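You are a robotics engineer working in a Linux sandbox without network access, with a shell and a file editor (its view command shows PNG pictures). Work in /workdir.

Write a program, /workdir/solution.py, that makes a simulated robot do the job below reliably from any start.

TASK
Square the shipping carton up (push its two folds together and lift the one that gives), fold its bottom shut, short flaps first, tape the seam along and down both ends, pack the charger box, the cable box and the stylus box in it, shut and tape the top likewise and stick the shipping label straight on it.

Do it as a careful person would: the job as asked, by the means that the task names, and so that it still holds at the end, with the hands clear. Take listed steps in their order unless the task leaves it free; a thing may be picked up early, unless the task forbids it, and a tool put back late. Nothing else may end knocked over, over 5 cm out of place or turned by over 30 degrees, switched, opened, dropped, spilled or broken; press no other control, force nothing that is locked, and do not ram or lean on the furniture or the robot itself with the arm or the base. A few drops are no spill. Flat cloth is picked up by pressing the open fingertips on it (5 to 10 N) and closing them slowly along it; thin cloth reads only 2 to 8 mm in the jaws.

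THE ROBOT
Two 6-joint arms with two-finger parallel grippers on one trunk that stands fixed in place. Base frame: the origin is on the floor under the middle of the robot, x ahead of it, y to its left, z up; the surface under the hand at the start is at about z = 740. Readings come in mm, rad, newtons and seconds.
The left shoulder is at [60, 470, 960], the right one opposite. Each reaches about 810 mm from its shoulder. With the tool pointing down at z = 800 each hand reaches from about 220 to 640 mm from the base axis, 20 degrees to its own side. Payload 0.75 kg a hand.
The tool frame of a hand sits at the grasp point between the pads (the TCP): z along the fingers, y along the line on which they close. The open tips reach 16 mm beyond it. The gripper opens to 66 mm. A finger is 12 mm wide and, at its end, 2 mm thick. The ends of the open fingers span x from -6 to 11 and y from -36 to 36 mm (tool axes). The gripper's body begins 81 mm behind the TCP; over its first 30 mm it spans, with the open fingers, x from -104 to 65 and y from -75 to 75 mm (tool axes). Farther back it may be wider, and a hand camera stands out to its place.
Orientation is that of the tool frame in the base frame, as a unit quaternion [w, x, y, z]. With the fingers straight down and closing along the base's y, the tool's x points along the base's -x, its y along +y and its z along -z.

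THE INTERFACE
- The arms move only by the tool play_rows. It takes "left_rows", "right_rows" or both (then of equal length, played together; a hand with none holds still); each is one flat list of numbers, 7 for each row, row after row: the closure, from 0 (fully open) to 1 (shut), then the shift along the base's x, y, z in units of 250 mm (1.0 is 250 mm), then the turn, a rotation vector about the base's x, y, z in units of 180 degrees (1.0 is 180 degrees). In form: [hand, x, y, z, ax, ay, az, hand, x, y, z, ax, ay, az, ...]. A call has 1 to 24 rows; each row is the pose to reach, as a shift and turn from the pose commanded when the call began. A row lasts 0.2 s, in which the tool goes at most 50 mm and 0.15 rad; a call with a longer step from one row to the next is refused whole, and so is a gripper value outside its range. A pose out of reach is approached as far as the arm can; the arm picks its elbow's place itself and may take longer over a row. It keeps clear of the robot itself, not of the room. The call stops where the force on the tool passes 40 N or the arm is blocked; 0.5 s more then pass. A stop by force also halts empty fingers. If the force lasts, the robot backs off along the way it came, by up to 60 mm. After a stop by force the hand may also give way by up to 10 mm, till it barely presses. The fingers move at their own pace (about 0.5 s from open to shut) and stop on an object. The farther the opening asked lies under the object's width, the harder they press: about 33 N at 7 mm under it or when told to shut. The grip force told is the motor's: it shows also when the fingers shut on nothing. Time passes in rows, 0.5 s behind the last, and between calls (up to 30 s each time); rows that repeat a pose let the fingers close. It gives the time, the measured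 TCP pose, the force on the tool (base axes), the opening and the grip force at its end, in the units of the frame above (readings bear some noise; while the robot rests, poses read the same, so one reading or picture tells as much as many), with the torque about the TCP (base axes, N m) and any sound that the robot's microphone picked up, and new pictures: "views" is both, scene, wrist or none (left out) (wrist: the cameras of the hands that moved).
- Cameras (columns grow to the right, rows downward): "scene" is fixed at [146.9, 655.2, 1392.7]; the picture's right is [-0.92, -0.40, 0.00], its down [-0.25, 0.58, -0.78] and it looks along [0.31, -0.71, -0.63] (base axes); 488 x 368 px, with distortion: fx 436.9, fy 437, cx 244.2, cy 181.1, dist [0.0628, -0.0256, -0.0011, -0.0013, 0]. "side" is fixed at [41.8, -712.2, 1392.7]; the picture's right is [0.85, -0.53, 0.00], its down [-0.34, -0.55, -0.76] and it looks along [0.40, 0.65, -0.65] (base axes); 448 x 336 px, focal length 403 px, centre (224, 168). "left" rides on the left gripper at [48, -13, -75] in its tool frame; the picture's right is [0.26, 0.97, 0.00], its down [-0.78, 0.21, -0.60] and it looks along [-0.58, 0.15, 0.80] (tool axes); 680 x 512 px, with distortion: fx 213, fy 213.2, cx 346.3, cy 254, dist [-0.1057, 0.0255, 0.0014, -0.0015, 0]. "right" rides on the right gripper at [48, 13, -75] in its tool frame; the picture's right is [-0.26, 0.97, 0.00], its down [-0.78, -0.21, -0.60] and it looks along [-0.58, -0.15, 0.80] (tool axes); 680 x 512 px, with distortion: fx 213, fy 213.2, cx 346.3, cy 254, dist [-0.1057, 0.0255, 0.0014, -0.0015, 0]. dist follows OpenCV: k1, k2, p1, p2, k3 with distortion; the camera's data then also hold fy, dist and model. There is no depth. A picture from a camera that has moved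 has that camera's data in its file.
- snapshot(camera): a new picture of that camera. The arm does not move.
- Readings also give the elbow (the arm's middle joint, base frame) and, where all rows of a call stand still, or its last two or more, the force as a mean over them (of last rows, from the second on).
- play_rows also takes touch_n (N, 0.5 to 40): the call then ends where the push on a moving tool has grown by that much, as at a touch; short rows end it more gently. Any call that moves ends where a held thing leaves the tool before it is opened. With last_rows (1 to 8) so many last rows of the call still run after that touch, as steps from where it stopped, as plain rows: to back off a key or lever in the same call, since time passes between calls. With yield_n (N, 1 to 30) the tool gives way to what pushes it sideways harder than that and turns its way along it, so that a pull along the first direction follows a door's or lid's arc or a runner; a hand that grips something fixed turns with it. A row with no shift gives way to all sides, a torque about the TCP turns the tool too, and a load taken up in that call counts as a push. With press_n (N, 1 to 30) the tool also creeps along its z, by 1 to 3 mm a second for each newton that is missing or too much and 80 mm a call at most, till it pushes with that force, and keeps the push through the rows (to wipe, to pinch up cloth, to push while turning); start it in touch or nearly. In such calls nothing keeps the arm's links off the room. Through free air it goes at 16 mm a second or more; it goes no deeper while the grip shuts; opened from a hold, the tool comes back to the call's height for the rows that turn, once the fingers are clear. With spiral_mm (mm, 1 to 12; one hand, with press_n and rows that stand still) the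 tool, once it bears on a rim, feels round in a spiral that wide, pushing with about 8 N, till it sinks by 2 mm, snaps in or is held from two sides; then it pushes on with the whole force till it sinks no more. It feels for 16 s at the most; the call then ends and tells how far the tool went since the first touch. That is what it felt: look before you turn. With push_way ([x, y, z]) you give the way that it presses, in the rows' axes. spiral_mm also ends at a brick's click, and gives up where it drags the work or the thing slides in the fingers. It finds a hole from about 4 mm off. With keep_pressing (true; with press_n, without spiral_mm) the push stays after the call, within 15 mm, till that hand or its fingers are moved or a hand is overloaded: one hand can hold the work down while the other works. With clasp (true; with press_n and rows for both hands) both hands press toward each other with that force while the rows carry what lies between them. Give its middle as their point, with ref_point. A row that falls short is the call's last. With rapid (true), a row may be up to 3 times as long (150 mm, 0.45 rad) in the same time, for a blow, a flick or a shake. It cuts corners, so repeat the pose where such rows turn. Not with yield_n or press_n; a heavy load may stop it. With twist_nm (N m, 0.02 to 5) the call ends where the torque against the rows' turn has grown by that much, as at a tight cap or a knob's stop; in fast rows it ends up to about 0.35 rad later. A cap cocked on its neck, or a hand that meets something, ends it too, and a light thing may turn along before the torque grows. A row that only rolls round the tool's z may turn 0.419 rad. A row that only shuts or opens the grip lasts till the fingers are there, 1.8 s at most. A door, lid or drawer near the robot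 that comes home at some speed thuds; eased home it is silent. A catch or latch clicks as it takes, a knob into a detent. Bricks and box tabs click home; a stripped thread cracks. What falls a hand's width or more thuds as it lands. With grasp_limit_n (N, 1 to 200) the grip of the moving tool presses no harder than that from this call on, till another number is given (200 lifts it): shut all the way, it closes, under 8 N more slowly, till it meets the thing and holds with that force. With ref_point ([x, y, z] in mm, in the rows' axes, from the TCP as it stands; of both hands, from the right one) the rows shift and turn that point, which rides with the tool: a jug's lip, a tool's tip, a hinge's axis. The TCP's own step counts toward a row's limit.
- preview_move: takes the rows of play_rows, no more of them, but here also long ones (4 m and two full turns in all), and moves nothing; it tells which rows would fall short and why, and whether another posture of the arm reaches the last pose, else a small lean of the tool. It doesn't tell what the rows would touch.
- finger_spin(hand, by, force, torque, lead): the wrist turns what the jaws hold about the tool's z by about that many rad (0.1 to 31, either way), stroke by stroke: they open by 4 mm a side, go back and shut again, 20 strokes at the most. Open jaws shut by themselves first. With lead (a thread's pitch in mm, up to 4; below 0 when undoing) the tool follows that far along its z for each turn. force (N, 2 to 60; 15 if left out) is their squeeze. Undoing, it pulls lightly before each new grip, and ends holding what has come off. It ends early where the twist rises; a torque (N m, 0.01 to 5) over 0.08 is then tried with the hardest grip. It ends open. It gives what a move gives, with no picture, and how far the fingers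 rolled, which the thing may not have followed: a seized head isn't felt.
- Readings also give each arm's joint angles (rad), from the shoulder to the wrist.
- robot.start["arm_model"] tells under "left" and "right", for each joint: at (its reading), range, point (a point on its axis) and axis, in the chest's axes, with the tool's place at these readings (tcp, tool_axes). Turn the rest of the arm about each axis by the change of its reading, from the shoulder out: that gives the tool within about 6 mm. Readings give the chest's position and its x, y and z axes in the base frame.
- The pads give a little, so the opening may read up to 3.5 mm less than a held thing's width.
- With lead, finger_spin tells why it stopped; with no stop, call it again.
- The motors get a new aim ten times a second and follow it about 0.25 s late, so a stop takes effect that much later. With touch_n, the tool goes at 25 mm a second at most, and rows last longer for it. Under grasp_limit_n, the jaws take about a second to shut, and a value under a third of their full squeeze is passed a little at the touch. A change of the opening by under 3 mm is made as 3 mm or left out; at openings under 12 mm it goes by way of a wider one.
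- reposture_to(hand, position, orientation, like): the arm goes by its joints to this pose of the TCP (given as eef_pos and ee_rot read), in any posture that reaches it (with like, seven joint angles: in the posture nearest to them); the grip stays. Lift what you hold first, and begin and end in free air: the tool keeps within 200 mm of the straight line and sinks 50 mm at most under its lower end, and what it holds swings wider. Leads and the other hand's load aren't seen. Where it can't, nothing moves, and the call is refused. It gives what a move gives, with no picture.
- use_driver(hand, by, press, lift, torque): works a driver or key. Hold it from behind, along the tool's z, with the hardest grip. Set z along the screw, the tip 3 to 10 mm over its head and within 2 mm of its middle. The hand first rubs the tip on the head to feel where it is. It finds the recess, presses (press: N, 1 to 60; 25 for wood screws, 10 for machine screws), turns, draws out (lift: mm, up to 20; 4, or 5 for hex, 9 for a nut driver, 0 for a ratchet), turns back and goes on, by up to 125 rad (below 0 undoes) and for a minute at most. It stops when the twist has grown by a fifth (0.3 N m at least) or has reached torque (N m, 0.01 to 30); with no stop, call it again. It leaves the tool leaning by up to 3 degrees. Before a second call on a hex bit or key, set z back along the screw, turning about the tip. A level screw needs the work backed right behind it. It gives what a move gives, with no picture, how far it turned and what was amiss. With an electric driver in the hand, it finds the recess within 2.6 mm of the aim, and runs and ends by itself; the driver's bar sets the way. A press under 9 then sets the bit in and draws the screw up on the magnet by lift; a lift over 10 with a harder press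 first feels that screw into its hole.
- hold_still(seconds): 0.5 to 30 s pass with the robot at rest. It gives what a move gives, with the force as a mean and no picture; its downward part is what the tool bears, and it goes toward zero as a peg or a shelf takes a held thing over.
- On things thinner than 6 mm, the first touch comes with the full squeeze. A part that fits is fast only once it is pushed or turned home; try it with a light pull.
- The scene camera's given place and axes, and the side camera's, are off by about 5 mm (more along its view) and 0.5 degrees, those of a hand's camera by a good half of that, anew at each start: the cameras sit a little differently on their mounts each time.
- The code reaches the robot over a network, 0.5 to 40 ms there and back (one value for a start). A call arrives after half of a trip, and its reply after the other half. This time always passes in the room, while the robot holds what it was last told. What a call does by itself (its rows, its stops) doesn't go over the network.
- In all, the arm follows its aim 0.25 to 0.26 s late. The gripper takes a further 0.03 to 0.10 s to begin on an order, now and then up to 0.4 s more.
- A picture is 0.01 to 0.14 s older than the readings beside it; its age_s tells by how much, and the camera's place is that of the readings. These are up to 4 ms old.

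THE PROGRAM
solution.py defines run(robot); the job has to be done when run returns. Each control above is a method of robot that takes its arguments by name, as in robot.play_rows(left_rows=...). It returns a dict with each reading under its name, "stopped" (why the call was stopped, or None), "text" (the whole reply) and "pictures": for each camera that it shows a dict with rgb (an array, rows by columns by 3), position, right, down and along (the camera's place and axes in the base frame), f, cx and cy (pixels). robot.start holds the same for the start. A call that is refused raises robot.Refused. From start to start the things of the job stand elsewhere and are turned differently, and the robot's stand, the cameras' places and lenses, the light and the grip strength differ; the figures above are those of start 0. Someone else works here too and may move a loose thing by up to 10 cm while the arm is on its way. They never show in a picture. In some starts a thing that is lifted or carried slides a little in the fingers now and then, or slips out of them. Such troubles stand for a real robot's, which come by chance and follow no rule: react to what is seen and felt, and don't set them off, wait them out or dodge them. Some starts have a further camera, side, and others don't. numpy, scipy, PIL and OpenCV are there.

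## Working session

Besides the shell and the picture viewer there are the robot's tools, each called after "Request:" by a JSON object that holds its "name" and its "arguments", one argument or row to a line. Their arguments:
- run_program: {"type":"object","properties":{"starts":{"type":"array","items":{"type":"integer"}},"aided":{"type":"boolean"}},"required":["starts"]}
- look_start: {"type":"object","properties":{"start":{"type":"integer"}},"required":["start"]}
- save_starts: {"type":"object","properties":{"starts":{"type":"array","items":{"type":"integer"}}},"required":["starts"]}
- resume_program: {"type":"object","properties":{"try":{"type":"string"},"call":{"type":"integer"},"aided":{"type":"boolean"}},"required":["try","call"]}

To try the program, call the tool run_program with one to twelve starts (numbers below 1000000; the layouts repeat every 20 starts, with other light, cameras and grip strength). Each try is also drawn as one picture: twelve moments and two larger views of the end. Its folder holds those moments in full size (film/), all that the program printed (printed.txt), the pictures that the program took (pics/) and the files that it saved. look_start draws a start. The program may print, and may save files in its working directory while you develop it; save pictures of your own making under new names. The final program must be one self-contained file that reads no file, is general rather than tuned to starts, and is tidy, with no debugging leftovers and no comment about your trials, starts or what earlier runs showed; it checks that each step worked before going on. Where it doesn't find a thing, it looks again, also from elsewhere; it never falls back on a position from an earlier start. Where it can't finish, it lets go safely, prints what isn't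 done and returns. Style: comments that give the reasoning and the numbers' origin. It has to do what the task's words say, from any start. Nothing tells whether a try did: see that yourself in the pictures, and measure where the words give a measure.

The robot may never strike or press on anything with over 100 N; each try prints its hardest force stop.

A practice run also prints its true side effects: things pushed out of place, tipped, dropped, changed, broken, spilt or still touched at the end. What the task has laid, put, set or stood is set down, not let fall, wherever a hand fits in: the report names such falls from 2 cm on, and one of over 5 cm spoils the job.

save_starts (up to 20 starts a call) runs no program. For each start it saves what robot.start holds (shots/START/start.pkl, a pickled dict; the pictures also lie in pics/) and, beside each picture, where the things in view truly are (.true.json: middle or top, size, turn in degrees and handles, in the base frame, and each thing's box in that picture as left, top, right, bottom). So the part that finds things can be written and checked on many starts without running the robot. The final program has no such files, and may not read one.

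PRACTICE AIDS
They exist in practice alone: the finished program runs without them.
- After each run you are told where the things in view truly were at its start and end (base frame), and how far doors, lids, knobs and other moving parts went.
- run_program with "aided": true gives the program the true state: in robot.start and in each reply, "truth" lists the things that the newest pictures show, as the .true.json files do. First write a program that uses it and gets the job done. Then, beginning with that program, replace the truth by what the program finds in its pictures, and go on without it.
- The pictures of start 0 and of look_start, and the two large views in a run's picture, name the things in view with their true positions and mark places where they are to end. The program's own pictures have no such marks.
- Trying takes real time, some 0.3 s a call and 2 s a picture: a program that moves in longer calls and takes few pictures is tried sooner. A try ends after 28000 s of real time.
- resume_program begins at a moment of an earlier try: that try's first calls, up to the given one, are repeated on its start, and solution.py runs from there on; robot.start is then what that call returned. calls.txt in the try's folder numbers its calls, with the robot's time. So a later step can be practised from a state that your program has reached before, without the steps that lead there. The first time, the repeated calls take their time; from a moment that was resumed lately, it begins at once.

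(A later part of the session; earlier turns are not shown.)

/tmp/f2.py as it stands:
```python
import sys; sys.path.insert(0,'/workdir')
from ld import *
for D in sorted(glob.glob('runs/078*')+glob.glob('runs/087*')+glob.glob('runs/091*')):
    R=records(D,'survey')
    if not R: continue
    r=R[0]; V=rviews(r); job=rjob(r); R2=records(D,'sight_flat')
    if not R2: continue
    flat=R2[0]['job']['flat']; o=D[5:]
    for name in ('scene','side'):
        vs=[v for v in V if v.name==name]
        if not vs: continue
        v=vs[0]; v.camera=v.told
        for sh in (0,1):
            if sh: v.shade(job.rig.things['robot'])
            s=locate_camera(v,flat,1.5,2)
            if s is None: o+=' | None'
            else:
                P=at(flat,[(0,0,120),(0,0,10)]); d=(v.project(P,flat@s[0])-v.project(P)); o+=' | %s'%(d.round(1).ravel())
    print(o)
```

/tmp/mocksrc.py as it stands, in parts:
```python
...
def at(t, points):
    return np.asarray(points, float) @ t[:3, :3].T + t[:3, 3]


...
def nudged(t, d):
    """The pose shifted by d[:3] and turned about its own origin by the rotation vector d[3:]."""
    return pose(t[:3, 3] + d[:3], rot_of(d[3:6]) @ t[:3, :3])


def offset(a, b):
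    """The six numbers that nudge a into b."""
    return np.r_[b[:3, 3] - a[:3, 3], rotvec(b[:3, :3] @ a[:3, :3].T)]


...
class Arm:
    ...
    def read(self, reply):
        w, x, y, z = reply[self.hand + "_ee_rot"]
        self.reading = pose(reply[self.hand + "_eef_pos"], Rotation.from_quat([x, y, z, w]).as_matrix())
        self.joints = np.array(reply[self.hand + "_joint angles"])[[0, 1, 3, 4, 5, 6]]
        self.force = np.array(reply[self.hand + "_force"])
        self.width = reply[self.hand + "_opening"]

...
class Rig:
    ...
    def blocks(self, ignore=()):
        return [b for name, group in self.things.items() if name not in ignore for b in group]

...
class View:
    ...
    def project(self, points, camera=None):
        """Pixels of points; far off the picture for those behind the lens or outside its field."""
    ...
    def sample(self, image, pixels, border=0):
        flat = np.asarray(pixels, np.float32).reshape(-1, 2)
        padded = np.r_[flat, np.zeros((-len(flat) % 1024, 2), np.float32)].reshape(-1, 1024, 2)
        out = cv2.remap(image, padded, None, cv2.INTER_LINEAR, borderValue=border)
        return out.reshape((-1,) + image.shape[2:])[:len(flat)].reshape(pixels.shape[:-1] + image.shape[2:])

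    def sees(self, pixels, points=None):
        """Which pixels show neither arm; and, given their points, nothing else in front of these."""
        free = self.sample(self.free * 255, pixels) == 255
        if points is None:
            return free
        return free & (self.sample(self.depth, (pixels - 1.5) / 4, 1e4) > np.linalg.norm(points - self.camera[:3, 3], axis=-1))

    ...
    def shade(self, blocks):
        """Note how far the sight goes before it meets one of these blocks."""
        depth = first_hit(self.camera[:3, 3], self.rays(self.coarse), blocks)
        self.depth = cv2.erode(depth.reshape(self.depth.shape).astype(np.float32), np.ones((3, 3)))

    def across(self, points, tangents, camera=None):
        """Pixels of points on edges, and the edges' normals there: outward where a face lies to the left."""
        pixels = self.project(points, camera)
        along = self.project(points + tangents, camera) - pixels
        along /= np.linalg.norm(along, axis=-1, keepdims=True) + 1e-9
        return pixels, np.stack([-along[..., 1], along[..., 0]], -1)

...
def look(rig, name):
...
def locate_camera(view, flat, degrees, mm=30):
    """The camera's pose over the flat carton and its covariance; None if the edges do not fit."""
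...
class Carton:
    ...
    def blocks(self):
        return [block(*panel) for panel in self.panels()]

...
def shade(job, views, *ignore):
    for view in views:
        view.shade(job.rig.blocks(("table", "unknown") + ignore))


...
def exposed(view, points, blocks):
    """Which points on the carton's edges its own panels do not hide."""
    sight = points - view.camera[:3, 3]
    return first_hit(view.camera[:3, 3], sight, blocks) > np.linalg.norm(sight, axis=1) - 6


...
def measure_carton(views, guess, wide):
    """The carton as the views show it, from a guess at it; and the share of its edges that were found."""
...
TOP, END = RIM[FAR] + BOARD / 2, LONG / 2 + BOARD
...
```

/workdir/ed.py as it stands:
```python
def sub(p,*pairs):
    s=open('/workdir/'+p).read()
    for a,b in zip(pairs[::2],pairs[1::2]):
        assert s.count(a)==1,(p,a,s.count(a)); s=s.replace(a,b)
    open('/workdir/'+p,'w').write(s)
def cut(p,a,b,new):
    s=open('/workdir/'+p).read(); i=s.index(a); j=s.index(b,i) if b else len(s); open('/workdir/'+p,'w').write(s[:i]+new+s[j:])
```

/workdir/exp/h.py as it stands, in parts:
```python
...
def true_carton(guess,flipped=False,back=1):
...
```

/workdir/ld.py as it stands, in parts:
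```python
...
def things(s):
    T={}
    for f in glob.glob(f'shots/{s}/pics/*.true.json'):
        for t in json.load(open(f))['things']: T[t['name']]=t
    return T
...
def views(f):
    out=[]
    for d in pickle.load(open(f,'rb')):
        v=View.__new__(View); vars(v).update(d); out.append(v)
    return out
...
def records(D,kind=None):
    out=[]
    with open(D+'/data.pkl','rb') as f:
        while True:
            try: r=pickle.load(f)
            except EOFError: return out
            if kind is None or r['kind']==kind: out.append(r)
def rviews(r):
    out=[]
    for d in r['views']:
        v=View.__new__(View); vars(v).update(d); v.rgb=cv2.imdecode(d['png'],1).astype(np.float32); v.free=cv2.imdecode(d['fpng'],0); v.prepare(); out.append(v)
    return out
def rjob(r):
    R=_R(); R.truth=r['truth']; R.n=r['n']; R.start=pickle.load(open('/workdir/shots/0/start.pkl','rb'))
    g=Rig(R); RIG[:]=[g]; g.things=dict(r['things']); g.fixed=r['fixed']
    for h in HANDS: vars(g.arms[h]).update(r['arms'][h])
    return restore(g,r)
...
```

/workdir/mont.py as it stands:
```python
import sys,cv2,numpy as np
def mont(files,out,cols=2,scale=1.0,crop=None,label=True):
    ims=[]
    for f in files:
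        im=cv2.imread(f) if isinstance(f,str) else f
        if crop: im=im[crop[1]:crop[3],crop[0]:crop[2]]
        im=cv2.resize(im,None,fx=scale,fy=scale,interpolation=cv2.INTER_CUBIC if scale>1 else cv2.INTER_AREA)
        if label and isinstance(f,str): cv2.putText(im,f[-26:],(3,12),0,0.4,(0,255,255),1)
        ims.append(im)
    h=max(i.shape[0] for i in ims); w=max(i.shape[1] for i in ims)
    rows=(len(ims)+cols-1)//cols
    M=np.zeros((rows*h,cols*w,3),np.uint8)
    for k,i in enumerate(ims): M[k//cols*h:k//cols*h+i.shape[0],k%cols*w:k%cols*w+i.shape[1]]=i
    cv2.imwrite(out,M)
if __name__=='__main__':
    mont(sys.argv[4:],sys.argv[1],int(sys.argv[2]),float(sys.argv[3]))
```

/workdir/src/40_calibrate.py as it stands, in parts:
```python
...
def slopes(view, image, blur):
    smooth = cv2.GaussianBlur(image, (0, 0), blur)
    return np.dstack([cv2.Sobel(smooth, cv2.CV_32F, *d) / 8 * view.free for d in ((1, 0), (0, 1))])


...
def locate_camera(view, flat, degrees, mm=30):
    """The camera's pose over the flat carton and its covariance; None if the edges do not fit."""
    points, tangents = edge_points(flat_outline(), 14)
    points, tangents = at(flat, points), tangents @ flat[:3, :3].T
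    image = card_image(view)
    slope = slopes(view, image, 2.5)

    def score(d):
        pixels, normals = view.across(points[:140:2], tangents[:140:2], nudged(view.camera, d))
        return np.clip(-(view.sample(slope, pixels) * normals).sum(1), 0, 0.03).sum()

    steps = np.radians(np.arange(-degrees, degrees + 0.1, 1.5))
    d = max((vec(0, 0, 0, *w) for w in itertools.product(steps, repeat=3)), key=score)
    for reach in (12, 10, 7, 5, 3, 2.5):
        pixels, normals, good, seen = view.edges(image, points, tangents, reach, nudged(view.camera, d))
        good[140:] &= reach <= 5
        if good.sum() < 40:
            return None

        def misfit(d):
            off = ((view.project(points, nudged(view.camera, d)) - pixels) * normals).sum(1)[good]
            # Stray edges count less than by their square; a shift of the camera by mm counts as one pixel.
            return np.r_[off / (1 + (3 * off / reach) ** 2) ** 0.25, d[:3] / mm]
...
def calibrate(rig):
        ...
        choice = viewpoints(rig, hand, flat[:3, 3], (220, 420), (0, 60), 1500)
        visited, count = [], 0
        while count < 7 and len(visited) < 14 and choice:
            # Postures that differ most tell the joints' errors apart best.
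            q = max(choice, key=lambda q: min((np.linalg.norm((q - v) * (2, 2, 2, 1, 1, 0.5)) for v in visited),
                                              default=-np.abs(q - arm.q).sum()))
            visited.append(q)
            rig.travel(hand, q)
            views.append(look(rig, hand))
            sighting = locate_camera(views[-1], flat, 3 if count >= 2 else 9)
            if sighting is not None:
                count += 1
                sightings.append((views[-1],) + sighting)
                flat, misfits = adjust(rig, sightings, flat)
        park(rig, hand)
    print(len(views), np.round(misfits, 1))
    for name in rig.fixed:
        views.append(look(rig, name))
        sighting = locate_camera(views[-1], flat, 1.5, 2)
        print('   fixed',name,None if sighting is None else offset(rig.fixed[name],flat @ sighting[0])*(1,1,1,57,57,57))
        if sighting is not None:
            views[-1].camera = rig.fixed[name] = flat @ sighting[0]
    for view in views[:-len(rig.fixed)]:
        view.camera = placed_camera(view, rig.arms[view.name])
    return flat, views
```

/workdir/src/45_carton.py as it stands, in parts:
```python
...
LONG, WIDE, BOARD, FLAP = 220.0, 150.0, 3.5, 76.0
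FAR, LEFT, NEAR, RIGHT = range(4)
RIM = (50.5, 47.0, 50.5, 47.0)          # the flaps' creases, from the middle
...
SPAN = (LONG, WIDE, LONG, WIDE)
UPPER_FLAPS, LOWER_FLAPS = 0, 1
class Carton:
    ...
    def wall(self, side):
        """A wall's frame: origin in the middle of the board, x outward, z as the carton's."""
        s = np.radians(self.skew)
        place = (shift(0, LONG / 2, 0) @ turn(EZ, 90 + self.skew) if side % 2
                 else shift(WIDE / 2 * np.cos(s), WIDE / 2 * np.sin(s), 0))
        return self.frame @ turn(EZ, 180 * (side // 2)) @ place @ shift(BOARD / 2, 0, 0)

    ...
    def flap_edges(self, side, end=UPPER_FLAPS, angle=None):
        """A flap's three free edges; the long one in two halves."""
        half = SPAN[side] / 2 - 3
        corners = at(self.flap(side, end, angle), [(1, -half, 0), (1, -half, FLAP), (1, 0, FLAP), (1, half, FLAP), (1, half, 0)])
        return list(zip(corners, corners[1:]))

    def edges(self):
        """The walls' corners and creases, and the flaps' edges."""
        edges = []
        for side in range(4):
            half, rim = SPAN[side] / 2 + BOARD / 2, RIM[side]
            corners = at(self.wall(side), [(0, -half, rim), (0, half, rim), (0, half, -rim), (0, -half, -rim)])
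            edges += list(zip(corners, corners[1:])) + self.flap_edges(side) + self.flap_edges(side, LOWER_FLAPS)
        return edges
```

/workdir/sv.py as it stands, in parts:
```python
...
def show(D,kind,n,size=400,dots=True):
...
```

```bash
cd /workdir && cat ed.py && python3 - <<'E'
from ed import *
sub('src/40_calibrate.py','''    slope = slopes(view, image, 2.5)

    def score(d):
        pixels, normals = view.across(points[:140:2], tangents[:140:2], nudged(view.camera, d))
        return np.clip(-(view.sample(slope, pixels) * normals).sum(1), 0, 0.03).sum()

    steps = np.radians(np.arange(-degrees, degrees + 0.1, 1.5))
''','''    slope = slopes(view, image, 2.5)
    shown = view.sees(view.project(points), points)[:140:2]

    def score(d):
        pixels, normals = view.across(points[:140:2], tangents[:140:2], nudged(view.camera, d))
        return np.clip(-(view.sample(slope, pixels) * normals).sum(1), 0, 0.03) @ shown

    steps = np.radians(np.arange(-degrees, degrees + 0.1, min(degrees / 3, 1.5)))
''','''    for reach in (12, 10, 7, 5, 3, 2.5):
''','''    for reach in (12, 10, 7, 5, 3, 2.5)[2 * (degrees < 2):]:
''')
E
python3 /tmp/f2.py
```

```text
def sub(p,*pairs):
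    s=open('/workdir/'+p).read()
    for a,b in zip(pairs[::2],pairs[1::2]):
        assert s.count(a)==1,(p,a,s.count(a)); s=s.replace(a,b)
    open('/workdir/'+p,'w').write(s)
def cut(p,a,b,new):
    s=open('/workdir/'+p).read(); i=s.index(a); j=s.index(b,i) if b else len(s); open('/workdir/'+p,'w').write(s[:i]+new+s[j:])
087_start1 | [-0.1 -2.1  0.1 -2.1] | [-0.4 -1.8  0.  -1.8] | [-8.  -7.1 -7.9 -7.1] | [-2.1 -3.1 -2.  -3.1]
087_start2 | [ 1.2 -0.1  0.9  0.3] | [ 1.2 -0.1  0.9  0.3] | [ 1.5 -0.7  2.3 -0.6] | [ 1.5 -0.7  2.3 -0.6]
087_start3 | [-2.6 -0.6 -2.3 -0.5] | [-2.6 -0.6 -2.3 -0.5] | [-2.8 -1.9 -2.7 -2. ] | [-2.8 -1.9 -2.7 -2. ]
087_start4 | [0.7 0.6 0.3 0.8] | [0.7 0.6 0.3 0.8] | [2.3 0.  2.3 0. ] | [2.3 0.  2.3 0. ]
087_start5 | [-5.3  1.6 -4.9  1.7] | [-5.3  1.6 -4.9  1.7] | [-0.7 -6.9 -0.4 -6.9] | [-0.7 -6.9 -0.4 -6.9]
087_start6 | [3.6 1.4 3.4 1.4] | [3.6 1.4 3.4 1.4] | [ 0.5 -1.8  0.3 -1.7] | [ 0.5 -1.8  0.3 -1.7]
087_start7 | [-5.3  1.9 -5.6  2.2] | [-5.3  1.9 -5.6  2.2] | [ 3.1 -2.   2.9 -1.9] | [ 3.1 -2.   2.9 -1.9]
087_start8 | [-4.2 -2.6 -4.  -2.6] | [-4.2 -2.6 -4.  -2.6] | [-3.5 -1.  -3.4 -1. ] | [-3.5 -1.  -3.4 -1. ]
091_start25 | [-2.3 -1.7 -0.9 -1.7] | [-2.3 -1.7 -0.9 -1.7] | [-0.  -3.9  0.3 -3.9] | [-0.  -3.9  0.3 -3.9]
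091_start27 | [3.8 3.8 3.5 3.9] | [3.7 3.8 3.4 4. ] | [3.1 1.2 3.  1.2] | [3.1 1.2 3.  1.2]
091_start28 | [ 1.3 -1.8  1.4 -2. ] | [ 1.3 -1.8  1.4 -2. ] | [-1.9  0.2 -1.8  0.2] | [-1.9  0.2 -1.8  0.2]
091_start31 | [ 6.2 -2.2  6.1 -2.2] | [ 6.3 -2.1  6.1 -2.1] | [1.7 2.1 1.7 2.1] | [1.6 2.1 1.7 2.1]
091_start33 | [-0.4 -2.  -0.3 -1.9] | [-0.4 -2.  -0.3 -1.9] | [-0.6  1.4 -0.6  1.4] | [-0.6  1.4 -0.6  1.4]
```

```bash
cd /workdir && python3 - <<'E'
from ed import *
sub('src/40_calibrate.py','''        views.append(look(rig, name))
        sighting''','''        views.append(look(rig, name))
        views[-1].shade(rig.things["robot"])
        sighting''','''            views.append(look(rig, hand))
''','''            views.append(look(rig, hand))
            views[-1].shade(rig.things["robot"])
''')
cut('src/45_carton.py','    def edges(self):',None,'''    def edges(self):
        """The walls' corners and creases, and the edges of the flaps that are not taped shut."""
        edges = []
        for side in range(4):
            half, rim = SPAN[side] / 2 + BOARD / 2, RIM[side]
            top, bottom = (RIM[FAR] + BOARD / 2 if shut else rim for shut in (self.taped, self.turned))
            corners = at(self.wall(side), [(0, -half, top), (0, half, top), (0, half, -bottom), (0, -half, -bottom)])
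            edges += list(zip(corners, corners[1:]))
            edges += self.flap_edges(side) * (not self.taped) + self.flap_edges(side, LOWER_FLAPS) * (not self.turned)
        return edges
''')
E
cat > /tmp/c1.py <<'E'
import sys; sys.path.insert(0,'/workdir')
from ld import *
import time
for D in sys.argv[1:]:
    seen=0
    for r in records(D,'sight_carton'):
        job=rjob(r); c=job.carton
        if not c.taped and not c.turned: continue
        seen+=1
        if D.endswith('25') and 900<r['n']<2200 and seen%5: continue
        V=rviews(r)[:2+len(r['fixed'])]; shade(job,V,"carton","flaps","worked flaps")
        if D.endswith('31'):
            V[2].camera=CAM if 'CAM' in globals() else V[2].camera
        t0=time.time(); m,share=measure_carton(V,c,False)
        t=true_carton(m,m.turned,4)
        print(D[-2:],r['n'],'T'*c.taped,'U'*int(c.turned),'share %.2f'%share,(offset(t.frame,m.frame)*(1,1,1,57,57,57)).round().astype(int)[[0,1,5]],'skew %.0f (%.0f)'%(m.skew,t.skew),'%.1fs'%(time.time()-t0))
E
python3 /tmp/c1.py runs/091_start25 runs/091_start31 > /tmp/o1 & python3 /tmp/c1.py runs/091_start27 runs/091_start33 > /tmp/o2; wait; paste /tmp/o1 /tmp/o2 | column -t -s$'\t'
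```

```text
bash: column: command not found
```

```bash
paste /tmp/o1 /tmp/o2 | expand -t 62
```

```text
25 430 T  share 0.67 [-2 -6 -2] skew -3 (-2) 0.4s             27 458 T  share 0.75 [2 1 0] skew 1 (1) 0.4s
25 453 T  share 0.64 [ -2  -7 179] skew -1 (-2) 0.4s          27 479 T  share 0.74 [  0   1 179] skew 1 (1) 0.4s
25 472 T  share 0.73 [  0  -6 178] skew -2 (-2) 0.4s          27 500 T  share 0.78 [   2    2 -179] skew 1 (1) 0.4s
25 499 T  share 0.70 [  0  -7 178] skew -3 (-2) 0.4s          27 523 T  share 0.77 [   2    1 -179] skew 1 (1) 0.4s
25 550 T  share 0.75 [ -1  -6 178] skew -2 (-2) 0.4s          27 570 T  share 0.76 [  1   2 179] skew 1 (1) 0.4s
25 566 T  share 0.71 [ -1  -6 178] skew -3 (-2) 0.4s          27 584 T  share 0.69 [   1    1 -179] skew 1 (1) 0.4s
25 591  U share 0.72 [-1 -7  0] skew 2 (2) 0.5s               27 612  U share 0.82 [2 2 0] skew -1 (-1) 0.6s
25 613  U share 0.77 [ -1  -7 178] skew 1 (2) 0.5s            27 632  U share 0.81 [   2    1 -179] skew -1 (-1) 0.5s
25 631  U share 0.78 [ -1  -6 178] skew 1 (2) 0.5s            27 648  U share 0.83 [   2    3 -179] skew -2 (-1) 0.5s
25 649  U share 0.71 [  0  -6 179] skew 1 (2) 0.5s            27 653  U share 0.83 [   2    3 -179] skew -2 (-1) 0.5s
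25 653  U share 0.78 [ -1  -5 178] skew 1 (2) 0.5s            27 678  U share 0.86 [   2    3 -179] skew -2 (-1) 0.5s
25 674  U share 0.78 [ -1  -5 178] skew 2 (2) 0.5s            27 713  U share 0.86 [   2    4 -179] skew -2 (-1) 0.5s
25 697  U share 0.70 [ -1  -5 178] skew 2 (2) 0.5s            27 739  U share 0.86 [   2    3 -179] skew -2 (-1) 0.5s
25 716  U share 0.80 [ -1  -5 178] skew 2 (2) 0.5s            27 764  U share 0.83 [   2    3 -179] skew -2 (-1) 0.5s
25 744  U share 0.71 [ -1  -5 178] skew 2 (2) 0.5s            27 787  U share 0.86 [   2    3 -178] skew -2 (-1) 0.5s
25 763  U share 0.81 [ -1  -5 178] skew 2 (2) 0.5s            27 814  U share 0.85 [   2    3 -179] skew -2 (-1) 0.5s
25 790  U share 0.74 [ -1  -5 178] skew 1 (2) 0.5s            27 831  U share 0.88 [   2    2 -179] skew -1 (-1) 0.5s
25 804  U share 0.78 [ -1  -7 178] skew 2 (2) 0.5s            27 847  U share 0.91 [   2    2 -179] skew -1 (-1) 0.5s
25 821  U share 0.79 [ -1  -7 178] skew 2 (2) 0.5s            27 864  U share 0.91 [   2    2 -179] skew -1 (-1) 0.5s
25 837  U share 0.79 [ -1  -7 178] skew 2 (2) 0.5s            27 894  U share 0.83 [   2    2 -179] skew -1 (-1) 0.4s
25 865  U share 0.71 [ -2  -7 178] skew 2 (2) 0.4s            27 900  U share 0.85 [   2    2 -179] skew -1 (-1) 0.4s
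25 871  U share 0.75 [ -2  -7 178] skew 2 (2) 0.4s            27 925  U share 0.85 [   1    1 -179] skew -1 (-1) 0.4s
25 893  U share 0.75 [ -2  -7 178] skew 2 (2) 0.4s            27 973 T U share 0.79 [   1    0 -179] skew -0 (-1) 0.3s
25 967 T U share 0.67 [ -1 -10 178] skew 2 (2) 0.3s           27 985 T U share 0.78 [   2   -1 -179] skew -0 (-1) 0.3s
25 1166 T U share 0.64 [ -1  -9 178] skew 3 (2) 0.3s          27 1007 T U share 0.75 [2 1 0] skew -1 (-1) 0.3s
25 1360 T U share 0.67 [ -2 -10 178] skew 3 (2) 0.3s          27 1030 T U share 0.75 [1 5 1] skew -3 (-1) 0.3s
25 1554 T U share 0.67 [ -2  -9 178] skew 3 (2) 0.3s          27 1066 T U share 0.75 [1 3 0] skew -3 (-1) 0.3s
25 1721 T U share 0.67 [ -1 -10 178] skew 3 (2) 0.3s          27 1078 T U share 0.73 [1 4 0] skew -3 (-1) 0.3s
25 1942 T U share 0.65 [ -2  -9 178] skew 3 (2) 0.3s          27 1096 T U share 0.78 [2 1 0] skew -1 (-1) 0.3s
25 2130 T U share 0.69 [ -2  -9 178] skew 2 (2) 0.3s          27 1108 T U share 0.81 [2 2 0] skew -2 (-1) 0.3s
25 2203 T U share 0.65 [ -2 -11 178] skew 3 (2) 0.3s          33 343 T  share 0.77 [0 0 0] skew -3 (-3) 0.3s
25 2251 T U share 0.65 [ -2  -9 178] skew 3 (2) 0.3s          33 362 T  share 0.75 [  -1   -1 -179] skew -3 (-3) 0.4s
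25 2272 T U share 0.74 [-2 -8 -1] skew 3 (2) 0.3s             33 384 T  share 0.79 [  0   0 179] skew -3 (-3) 0.4s
25 2297 T U share 0.66 [-1 -6 -1] skew 2 (2) 0.3s             33 414 T  share 0.75 [  0   0 179] skew -3 (-3) 0.4s
25 2329 T U share 0.66 [-1 -9 -1] skew 1 (2) 0.3s             33 457 T  share 0.81 [ -1   0 179] skew -2 (-3) 0.4s
25 2381 T U share 0.65 [-2 -9 -1] skew 3 (2) 0.3s             33 464 T  share 0.75 [  0  -1 179] skew -3 (-3) 0.4s
25 2432 T U share 0.68 [-1 -9 -1] skew 2 (2) 0.3s             33 488  U share 0.84 [-1 -1  0] skew 3 (3) 0.5s
25 2450 T U share 0.68 [-1 -9 -1] skew 3 (2) 0.3s             33 507  U share 0.85 [   0    0 -179] skew 2 (3) 0.5s
25 2467 T U share 0.70 [-1 -9 -1] skew 2 (2) 0.3s             33 522  U share 0.88 [ -1   0 179] skew 2 (3) 0.5s
25 2484 T U share 0.72 [-1 -9 -1] skew 3 (2) 0.3s             33 527  U share 0.86 [ -1   0 179] skew 2 (3) 0.5s
31 410 T  share 0.47 [-8  5  0] skew -1 (-2) 0.4s             33 552  U share 0.90 [ -1   1 179] skew 2 (3) 0.6s
31 442 T  share 0.51 [-9 -1  0] skew -1 (-2) 0.4s             33 579  U share 0.87 [  0   1 179] skew 2 (3) 0.6s
31 492 T  share 0.44 [-9 10 -1] skew -0 (-2) 0.4s             33 602  U share 0.90 [  -1    1 -179] skew 2 (3) 0.5s
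31 519 T  share 0.58 [  -8    4 -179] skew -3 (-2) 0.4s       33 630  U share 0.89 [ -1   0 179] skew 2 (3) 0.5s
31 547 T  share 0.57 [ -8   3 178] skew 1 (-2) 0.4s           33 651  U share 0.87 [   0    1 -179] skew 2 (3) 0.5s
31 581 T  share 0.41 [-18  -7 176] skew 4 (-2) 0.4s           33 680  U share 0.89 [  0   0 179] skew 2 (3) 0.5s
31 610 T  share 0.53 [ -8   4 179] skew -0 (-2) 0.4s          33 696  U share 0.89 [   0    0 -179] skew 2 (3) 0.5s
31 622 T  share 0.51 [ -9   4 179] skew 0 (-2) 0.4s           33 713  U share 0.90 [   0   -1 -179] skew 2 (3) 0.5s
31 652 T  share 0.43 [ -10   -4 -179] skew -1 (-2) 0.4s       33 728  U share 0.92 [   0    0 -179] skew 2 (3) 0.5s
31 679 T  share 0.54 [ -9   4 179] skew -0 (-2) 0.4s          33 756  U share 0.87 [  -1    0 -179] skew 2 (3) 0.4s
31 691 T  share 0.52 [ -9   4 179] skew -0 (-2) 0.4s          33 762  U share 0.87 [  -1   -1 -179] skew 2 (3) 0.4s
31 721 T  share 0.44 [ -10   -5 -179] skew -1 (-2) 0.4s       33 791  U share 0.88 [ -1   0 179] skew 2 (3) 0.4s
31 765 T  share 0.51 [  -8    5 -179] skew -1 (-2) 0.4s       33 841 T U share 0.76 [ -1  -2 179] skew 2 (3) 0.4s
31 777 T  share 0.52 [ -9   4 179] skew -0 (-2) 0.4s          33 866 T U share 0.73 [-2 -2  0] skew 3 (3) 0.3s
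31 801 T  share 0.50 [ -8   1 179] skew -1 (-2) 0.4s          33 887 T U share 0.80 [-1  1  0] skew 1 (3) 0.3s
                                                              33 914 T U share 0.81 [-1  2  0] skew 4 (3) 0.3s
                                                              33 964 T U share 0.75 [-1 -2  0] skew 2 (3) 0.3s
                                                              33 989 T U share 0.75 [-1 -1  0] skew 2 (3) 0.3s
                                                              33 1015 T U share 0.76 [-1 -1  0] skew 2 (3) 0.3s
                                                              33 1041 T U share 0.76 [-1 -1  0] skew 2 (3) 0.3s
```

```bash
cd /workdir && python3 - <<'E'
from ed import *
cut('src/45_carton.py','    def edges(self):',None,'''    def edges(self):
        """The walls' corners and creases, and the flaps' edges; of flaps that are taped shut only two ends show."""
        edges = []
        for side in range(4):
            half, rim = SPAN[side] / 2 + BOARD / 2, RIM[side]
            corners = at(self.wall(side), [(0, -half, rim), (0, half, rim), (0, half, -rim), (0, -half, -rim)])
            edges += list(zip(corners, corners[1:]))
            edges += self.flap_edges(side)[::3] * (side in (FAR, NEAR)) if self.taped else self.flap_edges(side)
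            edges += [] if self.turned else self.flap_edges(side, LOWER_FLAPS)
        return edges
''')
E
sed -i 's/if not c.taped and not c.turned: continue/if not c.taped: continue/' /tmp/c1.py
python3 - <<'E'
s=open('/tmp/c1.py').read()
s=s.replace("    seen=0\n","""    seen=0
    if D.endswith('31'):
        r=records(D,'survey')[0]; v=[v for v in rviews(r) if v.name=='scene'][0]; flat=records(D,'sight_flat')[0]['job']['flat']; v.shade(rjob(r).rig.things['robot']); CAM=flat@locate_camera(v,flat,1.5,2)[0]
""").replace("V[2].camera=CAM if 'CAM' in globals() else V[2].camera","V[2].camera=CAM; shade(job,V,'carton','flaps','worked flaps')")
open('/tmp/c1.py','w').write(s)
E
python3 /tmp/c1.py runs/091_start25 runs/091_start31 > /tmp/o1 & python3 /tmp/c1.py runs/091_start27 runs/091_start33 > /tmp/o2; wait; paste /tmp/o1 /tmp/o2 | expand -t 62
```

```text
25 430 T  share 0.71 [-2 -6 -2] skew -2 (-2) 0.3s             27 458 T  share 0.81 [2 2 0] skew 1 (1) 0.4s
25 453 T  share 0.63 [  0  -7 179] skew -3 (-2) 0.4s          27 479 T  share 0.74 [  2   2 179] skew 2 (1) 0.4s
25 472 T  share 0.74 [  0  -7 178] skew -2 (-2) 0.4s          27 500 T  share 0.84 [   2    2 -179] skew 1 (1) 0.4s
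25 499 T  share 0.72 [  0  -6 178] skew -2 (-2) 0.4s          27 523 T  share 0.86 [   2    1 -179] skew 1 (1) 0.4s
25 550 T  share 0.73 [ -1  -6 178] skew -2 (-2) 0.4s          27 570 T  share 0.76 [   2    2 -179] skew 1 (1) 0.4s
25 566 T  share 0.72 [  0  -7 178] skew -1 (-2) 0.4s          27 584 T  share 0.71 [   1    1 -179] skew 1 (1) 0.4s
25 1042 T U share 0.72 [ -1  -7 178] skew 2 (2) 0.3s          27 973 T U share 0.83 [   2    2 -179] skew -1 (-1) 0.3s
25 1247 T U share 0.72 [ -1  -6 178] skew 2 (2) 0.3s          27 985 T U share 0.82 [   2    2 -179] skew -1 (-1) 0.3s
25 1418 T U share 0.71 [ -1  -6 178] skew 2 (2) 0.3s          27 1007 T U share 0.76 [3 2 0] skew -1 (-1) 0.3s
25 1596 T U share 0.73 [ -2  -6 178] skew 2 (2) 0.3s          27 1030 T U share 0.84 [2 2 0] skew -1 (-1) 0.3s
25 1810 T U share 0.74 [ -1  -7 178] skew 2 (2) 0.3s          27 1066 T U share 0.82 [2 2 0] skew -1 (-1) 0.3s
25 2018 T U share 0.73 [ -1  -6 178] skew 2 (2) 0.3s          27 1078 T U share 0.83 [2 2 0] skew -1 (-1) 0.3s
25 2203 T U share 0.70 [ -1  -7 178] skew 2 (2) 0.3s          27 1096 T U share 0.85 [2 2 0] skew -1 (-1) 0.3s
25 2251 T U share 0.73 [ -1  -6 178] skew 2 (2) 0.3s          27 1108 T U share 0.83 [2 2 0] skew -1 (-1) 0.3s
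25 2272 T U share 0.63 [ 0 -7 -1] skew 2 (2) 0.3s             33 343 T  share 0.83 [0 0 0] skew -2 (-3) 0.3s
25 2297 T U share 0.64 [-2 -8  0] skew 2 (2) 0.3s             33 362 T  share 0.80 [  0  -1 179] skew -3 (-3) 0.4s
25 2329 T U share 0.69 [-1 -7 -1] skew 2 (2) 0.3s             33 384 T  share 0.85 [  0  -1 179] skew -3 (-3) 0.4s
25 2381 T U share 0.68 [-1 -6 -1] skew 2 (2) 0.3s             33 414 T  share 0.80 [   0    1 -179] skew -2 (-3) 0.4s
25 2432 T U share 0.69 [-1 -6 -1] skew 2 (2) 0.3s             33 457 T  share 0.84 [  0   0 179] skew -2 (-3) 0.4s
25 2450 T U share 0.66 [-1 -6 -1] skew 2 (2) 0.3s             33 464 T  share 0.81 [  0   0 179] skew -2 (-3) 0.4s
25 2467 T U share 0.66 [-1 -6 -1] skew 2 (2) 0.3s             33 841 T U share 0.82 [  -1    0 -179] skew 2 (3) 0.3s
25 2484 T U share 0.66 [-1 -6 -1] skew 2 (2) 0.3s             33 866 T U share 0.76 [ 0 -1  0] skew 2 (3) 0.3s
31 410 T  share 0.64 [-8  5  0] skew -1 (-2) 0.3s             33 887 T U share 0.86 [-1 -1  0] skew 2 (3) 0.3s
31 442 T  share 0.77 [-7  2  0] skew -2 (-2) 0.3s             33 914 T U share 0.83 [-1  0  0] skew 2 (3) 0.3s
31 492 T  share 0.68 [-8  4  0] skew -0 (-2) 0.3s             33 964 T U share 0.79 [0 0 0] skew 3 (3) 0.3s
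31 519 T  share 0.61 [  -8    4 -179] skew -2 (-2) 0.4s       33 989 T U share 0.77 [0 0 0] skew 2 (3) 0.3s
31 547 T  share 0.63 [ -6   1 178] skew -2 (-2) 0.4s          33 1015 T U share 0.78 [-1  0  0] skew 2 (3) 0.3s
31 581 T  share 0.60 [  -7    1 -177] skew -1 (-2) 0.4s       33 1041 T U share 0.77 [0 0 0] skew 3 (3) 0.3s
31 610 T  share 0.74 [  -8    6 -179] skew -1 (-2) 0.4s       
31 622 T  share 0.72 [  -8    6 -179] skew -1 (-2) 0.4s       
31 652 T  share 0.60 [  -7    1 -178] skew -2 (-2) 0.4s       
31 679 T  share 0.76 [  -8    6 -179] skew -1 (-2) 0.4s       
31 691 T  share 0.74 [  -8    5 -179] skew -1 (-2) 0.4s       
31 721 T  share 0.57 [  -7    0 -177] skew -2 (-2) 0.4s       
31 765 T  share 0.74 [  -8    6 -179] skew -1 (-2) 0.4s       
31 777 T  share 0.76 [  -9    6 -179] skew -1 (-2) 0.4s       
31 801 T  share 0.77 [  -7    2 -179] skew -2 (-2) 0.4s       
```

```bash
cd /workdir && cat > /tmp/t1.py <<'E'
import sys; sys.path.insert(0,'/workdir')
from ld import *
along=np.arange(-165,166,10)
def pts(c,x): return at(c.frame,np.c_[x+0*along,np.clip(along,-END-2,END+2),TOP+1-np.maximum(np.abs(along)-END,0)])
for D,ns in (('25',(430,499,550,1042,2272,2297,2381)),('31',(335,410,492,547,777)),('27',(458,570,973)),('33',(343,457,841,964))):
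    R=records('runs/091_start'+D,'sight_carton')
    for n in ns:
        r=min(R,key=lambda r:abs(r['n']-n)); job=rjob(r); V=rviews(r)[:2+len(r['fixed'])]; shade(job,V,"carton","flaps","worked flaps")
        if D=='31':
            if 'CAM' not in globals():
                r0=records('runs/091_start31','survey')[0]; v=[v for v in rviews(r0) if v.name=='scene'][0]; flat=records('runs/091_start31','sight_flat')[0]['job']['flat']; v.shade(rjob(r0).rig.things['robot']); CAM=flat@locate_camera(v,flat,1.5,2)[0]
            V[2].camera=CAM; shade(job,V,"carton","flaps","worked flaps")
        c,_=measure_carton(V,job.carton,False); print(D,r['n'])
        for v in V:
            P=np.array([pts(c,x) for x in (-44,-6,6,44)]); px=v.project(P); ok=(v.sees(px,P)&exposed(v,P.reshape(-1,3),c.blocks()).reshape(4,-1)).all(0)
            b=v.sample(v.tones,px)[...,1]; d=(b[0]+b[3]-b[1]-b[2])/2
            print('  %5s'%v.name,' '.join('%2d'%round(10*x) if o else ' .' for x,o in zip(d,ok)))
E
python3 /tmp/t1.py
```

```text
25 430
   left  .  .  .  .  .  5  6  6  6  6  6  6  6  6  6  6  6  6  6  5  5  0  0  0  0  0  0  0  0  0  0  0  0  0
  right  6  9  9  9  9  5  6  6  6  6  6  6  6  6  6  6  6  6  6  6  3  0  0  0  0  0  0  0  1  .  .  .  .  .
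  scene  .  .  .  .  .  5  5  5  5  5  5  5  5  5  5  5  5  5  5  4  1  0  0  0  0  0  0  0  0  0  0  0  0  0
   side  .  .  .  .  .  .  .  .  .  .  .  .  .  .  .  .  .  .  .  .  .  .  .  .  .  .  .  .  .  .  .  .  .  .
25 499
   left  .  .  .  .  .  0  0  0  0  0  0  0  0  3  6  6  6  6  6  5  5  5  5  4  4  3  3  3  4  9  8  9  9  7
  right  .  .  .  .  .  .  .  .  .  .  .  .  .  .  .  .  .  .  .  .  .  .  .  .  .  .  .  .  .  .  .  .  .  .
  scene  .  .  .  .  .  .  .  .  0  0  0  1  3  5  5  6  6  6  5  5  6  6  6  6  6  6  6  6  9  8  8  8  8  8
   side  .  .  .  .  .  .  .  .  .  .  .  .  .  .  .  .  1  0  4  6  6  6  5  4  3  3  2  2  1  .  .  .  .  .
25 550
   left  .  .  .  .  .  4  5  6  6  6  6  6  6  6  6  6  6  6  6  5  5  5  5  4  4  3  3  3  4  8  8  8  8  7
  right  7  8  9  9  9  6  6  6  6  6  6  6  6  6  6  6  6  6  6  6  6  7  6  5  4  3  2  3  7  .  .  .  .  .
  scene  .  .  .  .  .  5  5  5  5  5  5  5  5  5  5  5  5  5  5  5  5  5  5  6  6  6  6  6  8  8  8  8  8  8
   side  .  .  .  .  .  .  .  .  .  .  .  .  .  .  .  .  .  .  .  .  .  .  .  .  .  .  .  .  .  .  .  .  .  .
25 1042
   left  .  .  .  .  .  3  6  7  7  6  7  7  6  6  6  6  6  6  6  6  5  6  4  0  0  0  0  0  0  0  0  0  2  8
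  right  .  .  .  .  .  .  .  .  .  .  .  .  .  .  .  .  .  .  .  .  .  .  .  .  .  .  .  .  .  .  .  .  .  .
  scene  .  .  .  .  .  .  .  .  .  .  .  6  7  7  6  6  7  6  6  6  6  6  2  0  0  0  0  0  0  0  0  0  2  9
   side  .  .  .  .  .  .  .  .  .  .  .  .  .  .  .  .  .  .  .  .  .  .  .  .  . -2  0  2  1  .  .  .  .  .
25 2272
   left  .  .  .  .  .  0  0  0  0  0  0  3  6  6  6  6  6  6  6  6  7  6  7  6  6  6  6  6  3  4  .  .  .  .
  right  .  .  .  .  .  0  0  0  0  0  0  3  5  5  4  4  3  2  1  0 -1 -1 -2 -1 -1  0  1  3  2  .  .  .  .  .
  scene  .  .  .  .  .  0  0  0  0  0  0  4  6  6  6  6  6  6  6  6  6  6  6  6  6  6  6  6  4  4  .  .  .  .
   side  .  .  .  .  .  .  .  .  .  .  .  .  .  .  .  .  .  .  .  .  .  .  .  .  .  .  .  .  .  .  .  .  .  .
25 2297
   left  .  .  .  .  .  1  0  0  0  0  0  3  6  6  6  6  6  6  6  6  6  6  6  6  5  5  5  5  7  8  8  8  8  8
  right  9  5  0  0  0  0  0  0  0  0  0  2  4  4  4  3  3  3  3  2  2  2  2  2  2  2  2  2  2  .  .  .  .  .
  scene  .  .  .  .  .  2  0  0  0  0  1  5  6  6  6  6  6  6  6  6  6  6  6  6  6  6  6  6  9  8  9  8  8  8
   side  .  .  .  .  .  .  .  .  .  .  .  .  .  .  .  .  .  .  .  .  .  .  4  4  3  1  1  1  1  .  .  .  .  .
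25 2381
   left  .  .  .  .  .  4  5  6  6  6  6  6  6  6  6  6  6  6  6  6  6  5  5  5  4  4  4  4  4  9  9  8  8  8
  right  8  8  9  9  9  6  6  6  5  5  5  5  5  5  5  5  5  5  6  6  6  7  7  7  6  5  4  4  2  .  .  .  .  .
  scene  .  .  .  .  .  .  .  .  .  .  .  .  6  6  6  6  6  6  6  6  6  6  6  6  6  6  6  5 10  9  9  9  9  9
   side  .  .  .  .  .  .  .  .  .  .  .  .  .  .  .  .  .  .  .  .  .  .  .  8  9  7  5  4  2  .  .  .  .  .
31 335
   left  .  .  .  .  .  .  .  .  .  .  .  .  .  .  .  .  .  .  .  .  .  .  .  .  .  . -1  0  0  0  0  0  0  0
  right  0  0  0  0  0  0  0 -1  .  .  .  .  .  .  .  .  .  .  .  .  .  .  .  .  .  .  .  .  .  .  .  .  .  .
  scene  .  .  .  .  .  .  .  .  .  .  .  .  .  .  .  .  .  .  .  .  .  .  .  .  .  .  .  0  0  1  0  0  0  0
   side  2  2  3  3  .  .  .  .  .  .  .  .  .  .  .  .  .  .  .  .  .  .  .  .  .  .  .  .  .  .  .  .  .  .
31 410
   left  .  .  .  .  . -2  2  7  7  7  6  6  6  6  6  6  6  6  6  1  0  0  0  0  0  0  0  0  0  0  0  0  0  0
  right  0  0  0  0  0  0  5  6  6  6  6  6  6  6  6  6  6  6  6  2  0  0  0  0  0  0  0  0 -1  .  .  .  .  .
  scene  .  .  .  .  .  4  6  6  6  6  6  6  6  6  6  6  6  6  5  1  0  0  0  0  0  0  0  0  0  0  0  0  0  0
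   side  .  .  .  .  .  .  .  .  .  .  .  .  .  .  .  .  .  .  .  .  .  .  .  .  .  .  .  .  .  .  .  .  .  .
31 492
   left  .  .  .  .  . -1  2  6  6  6  6  6  6  6  6  6  6  6  6  6  5  1  0  0  0  0  0  0  0  0  0  0  0  0
  right  0  2  8  9  9  9  5  7  6  6  6  6  6  6  6  6  6  6  6  6  6  4  0  0  0  0  0  0  0  .  .  .  .  .
  scene  .  .  .  .  .  5  6  6  6  6  6  6  6  6  6  6  6  6  6  6  4  1  0  0  0  0  0  0  0  0  0  0  0  0
   side  .  .  .  .  .  .  .  .  .  .  .  .  .  .  .  .  .  .  .  .  .  .  .  .  .  .  .  .  .  .  .  .  .  .
31 547
   left  .  .  .  .  . -3 -1  0  0  0  0  0  0  4  7  6  6  6  6  6  6  6  5  5  5  4  3  3  7  9  9  9  9  8
  right  0  0  0  0  0  0  0  0  0  0  0  0  0  1  5  5  5  4  4  4  4  3  3  2  2  1  1  2  2  .  .  .  .  .
  scene  .  .  .  .  .  1  2  0  0  0  0  0  0  2  5  6  6  6  6  6  6  6  6  6  6  6  6  6  5  9  8  8  8  8
   side  3  3  .  .  .  .  .  .  .  .  .  .  .  .  .  .  .  .  .  .  .  .  .  .  .  .  .  .  .  .  .  .  .  .
31 777
   left  .  .  .  .  .  0  0  0  0  0  0  0  0  2  6  6  6  6  6  6  5  5  5  5  4  4  4  3  4  9  9  9  9  8
  right  0  0  0  0  0  0  0  0  0  0  0  0  0  5  6  6  6  6  6  6  6  6  6  5  4  4  3  4  2  .  .  .  .  .
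  scene  .  .  .  .  .  2  1  0  0  0  0  0  1  4  6  6  6  6  6  6  6  6  6  6  6  6  6  5  8  8  8  8  8  6
   side  .  .  .  .  .  .  .  .  .  .  .  .  .  .  .  .  .  .  .  .  .  .  .  .  .  .  .  .  .  .  .  .  .  .
27 458
   left  .  .  .  .  .  3  5  6  6  6  6  6  6  6  6  6  6  6  5  5  5  5  3  0  0  0  0  0  0  0  0  0  0  0
  right  5  8  8  9  9  8  6  5  5  5  5  5  5  5  5  5  5  5  5  5  5  5  3  0  0  0  0  1 -2  .  .  .  .  .
  scene  8  8  8  7  8  7  6  5  5  5  5  5  5  5  5  5  5  5  5  5  5  5  2  0  0  0  0  0  0  .  .  .  .  .
   side  .  .  .  .  .  2  5  6  6  6  6  6  6  6  6  6  5  5  5  5  5  5  4  0  0  0  0  0  0  0  0  0  0  0
27 570
   left  .  .  .  .  .  4  5  6  6  6  6  6  6  6  6  6  6  6  5  5  5  5  5  4  4  4  3  3  6  9  9  8  9  7
  right  3  7  7  7  7  7  6  6  6  6  6  6  6  6  6  6  6  6  6  5  5  6  5  5  5  5  5  6  8  .  .  .  .  .
  scene  8  8  8  7  7  6  6  5  5  5  5  5  5  5  5  5  5  5  5  5  5  5  5  5  5  5  5  4  2  .  .  .  .  .
   side  .  .  .  .  .  3  5  6  6  6  6  6  6  6  5  5  5  5  5  5  5  5  5  5  5  5  5  5  6  9  8  8  8  7
27 973
   left  .  .  .  .  .  3  6  6  6  6  6  6  6  6  6  6  6  6  6  6  4  0  0  0  0  0  0  0  0  0  0  0  3  8
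  right  8  8  8  9  9  8  6  5  5  5  5  5  5  5  5  5  5  5  5  5  4  0  0  0  0  0  0  0  0  .  .  .  .  .
  scene  9  9  9  9  9  8  6  6  6  6  6  6  5  6  6  6  6  5  6  6  3  0  0  0  0  0  0  1  2  .  .  .  .  .
   side  .  .  .  .  .  3  5  6  6  6  6  6  6  6  6  6  5  6  5  5  4  0  0  0  0  0  0  0  0  0  0  0  3  8
33 343
   left  .  .  .  .  .  0  4  7  6  6  6  6  6  6  6  6  6  6  6  6  5  5  4  0  0  0  0  0  0  0  0  0  0  0
  right  7  9  9  9  9  6  6  6  6  6  6  6  6  6  6  6  6  6  6  7  7  6  2  0  0  0  0  1  2  .  .  .  .  .
  scene  9  9  9  9 10  6  6  6  6  6  .  .  .  .  .  .  .  .  .  .  .  .  .  .  .  .  .  .  .  .  .  .  .  .
   side  .  .  .  .  .  2  6  6  6  6  6  6  6  6  6  6  6  5  6  5  6  6  4  0  0  0  0  0  0  0  0  0  0  0
33 457
   left  .  .  .  .  .  6  6  7  6  6  6  6  6  6  6  6  6  6  6  6  5  5  5  4  4  3  3  3  2  9  9  8  9  9
  right  6  8  8  8  8  6  6  6  6  6  6  6  6  6  6  6  6  6  6  6  7  7  7  6  5  4  3  7  8  .  .  .  .  .
  scene  7  8  8  8  8  5  6  6  6  6  6  .  .  .  .  .  .  .  .  .  .  .  .  .  .  .  .  .  .  .  .  .  .  .
   side  .  .  .  .  .  2  5  6  6  6  6  6  6  6  6  6  6  5  5  5  5  5  5  6  5  5  5  5  5 10  8  9  9  7
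33 841
   left  .  .  .  .  .  2  5  7  6  6  6  6  6  6  6  6  6  6  6  6  6  5  4  0  0  0  0  0  0  0  0  0  2  8
  right  8  4  7  8  9  6  6  6  6  6  6  6  6  6  6  6  6  6  6  6  7  6  2  0  0  0  0  0  0  .  .  .  .  .
  scene  8  4  8  9  9  6  6  6  .  .  .  .  .  .  .  .  .  .  .  .  .  .  .  .  .  .  .  .  .  .  .  .  .  .
   side  .  .  .  .  .  3  6  6  6  6  6  5  6  6  6  5  6  6  5  5  5  5  3  0  0  0  0  0  0  0  0  0  3  8
33 964
   left  .  .  .  .  .  3  5  6  7  6  6  6  6  6  6  6  6  6  6  6  6  5  5  5  4  4  4  4  4  9  9  8  4  9
  right  8  5  7  8  9  6  6  6  6  6  6  6  6  6  6  6  6  6  6  6  7  7  7  7  6  6  5  5  3  .  .  .  .  .
  scene  8  4  8  9  9  5  6  6  .  .  .  .  .  .  .  .  .  .  .  .  .  .  .  .  .  .  .  .  .  .  .  .  .  .
   side  .  .  .  .  .  3  6  6  6  6  6  6  6  6  5  6  6  5  5  5  5  5  5  5  5  5  5  5  6 10  9  7  5  7
```

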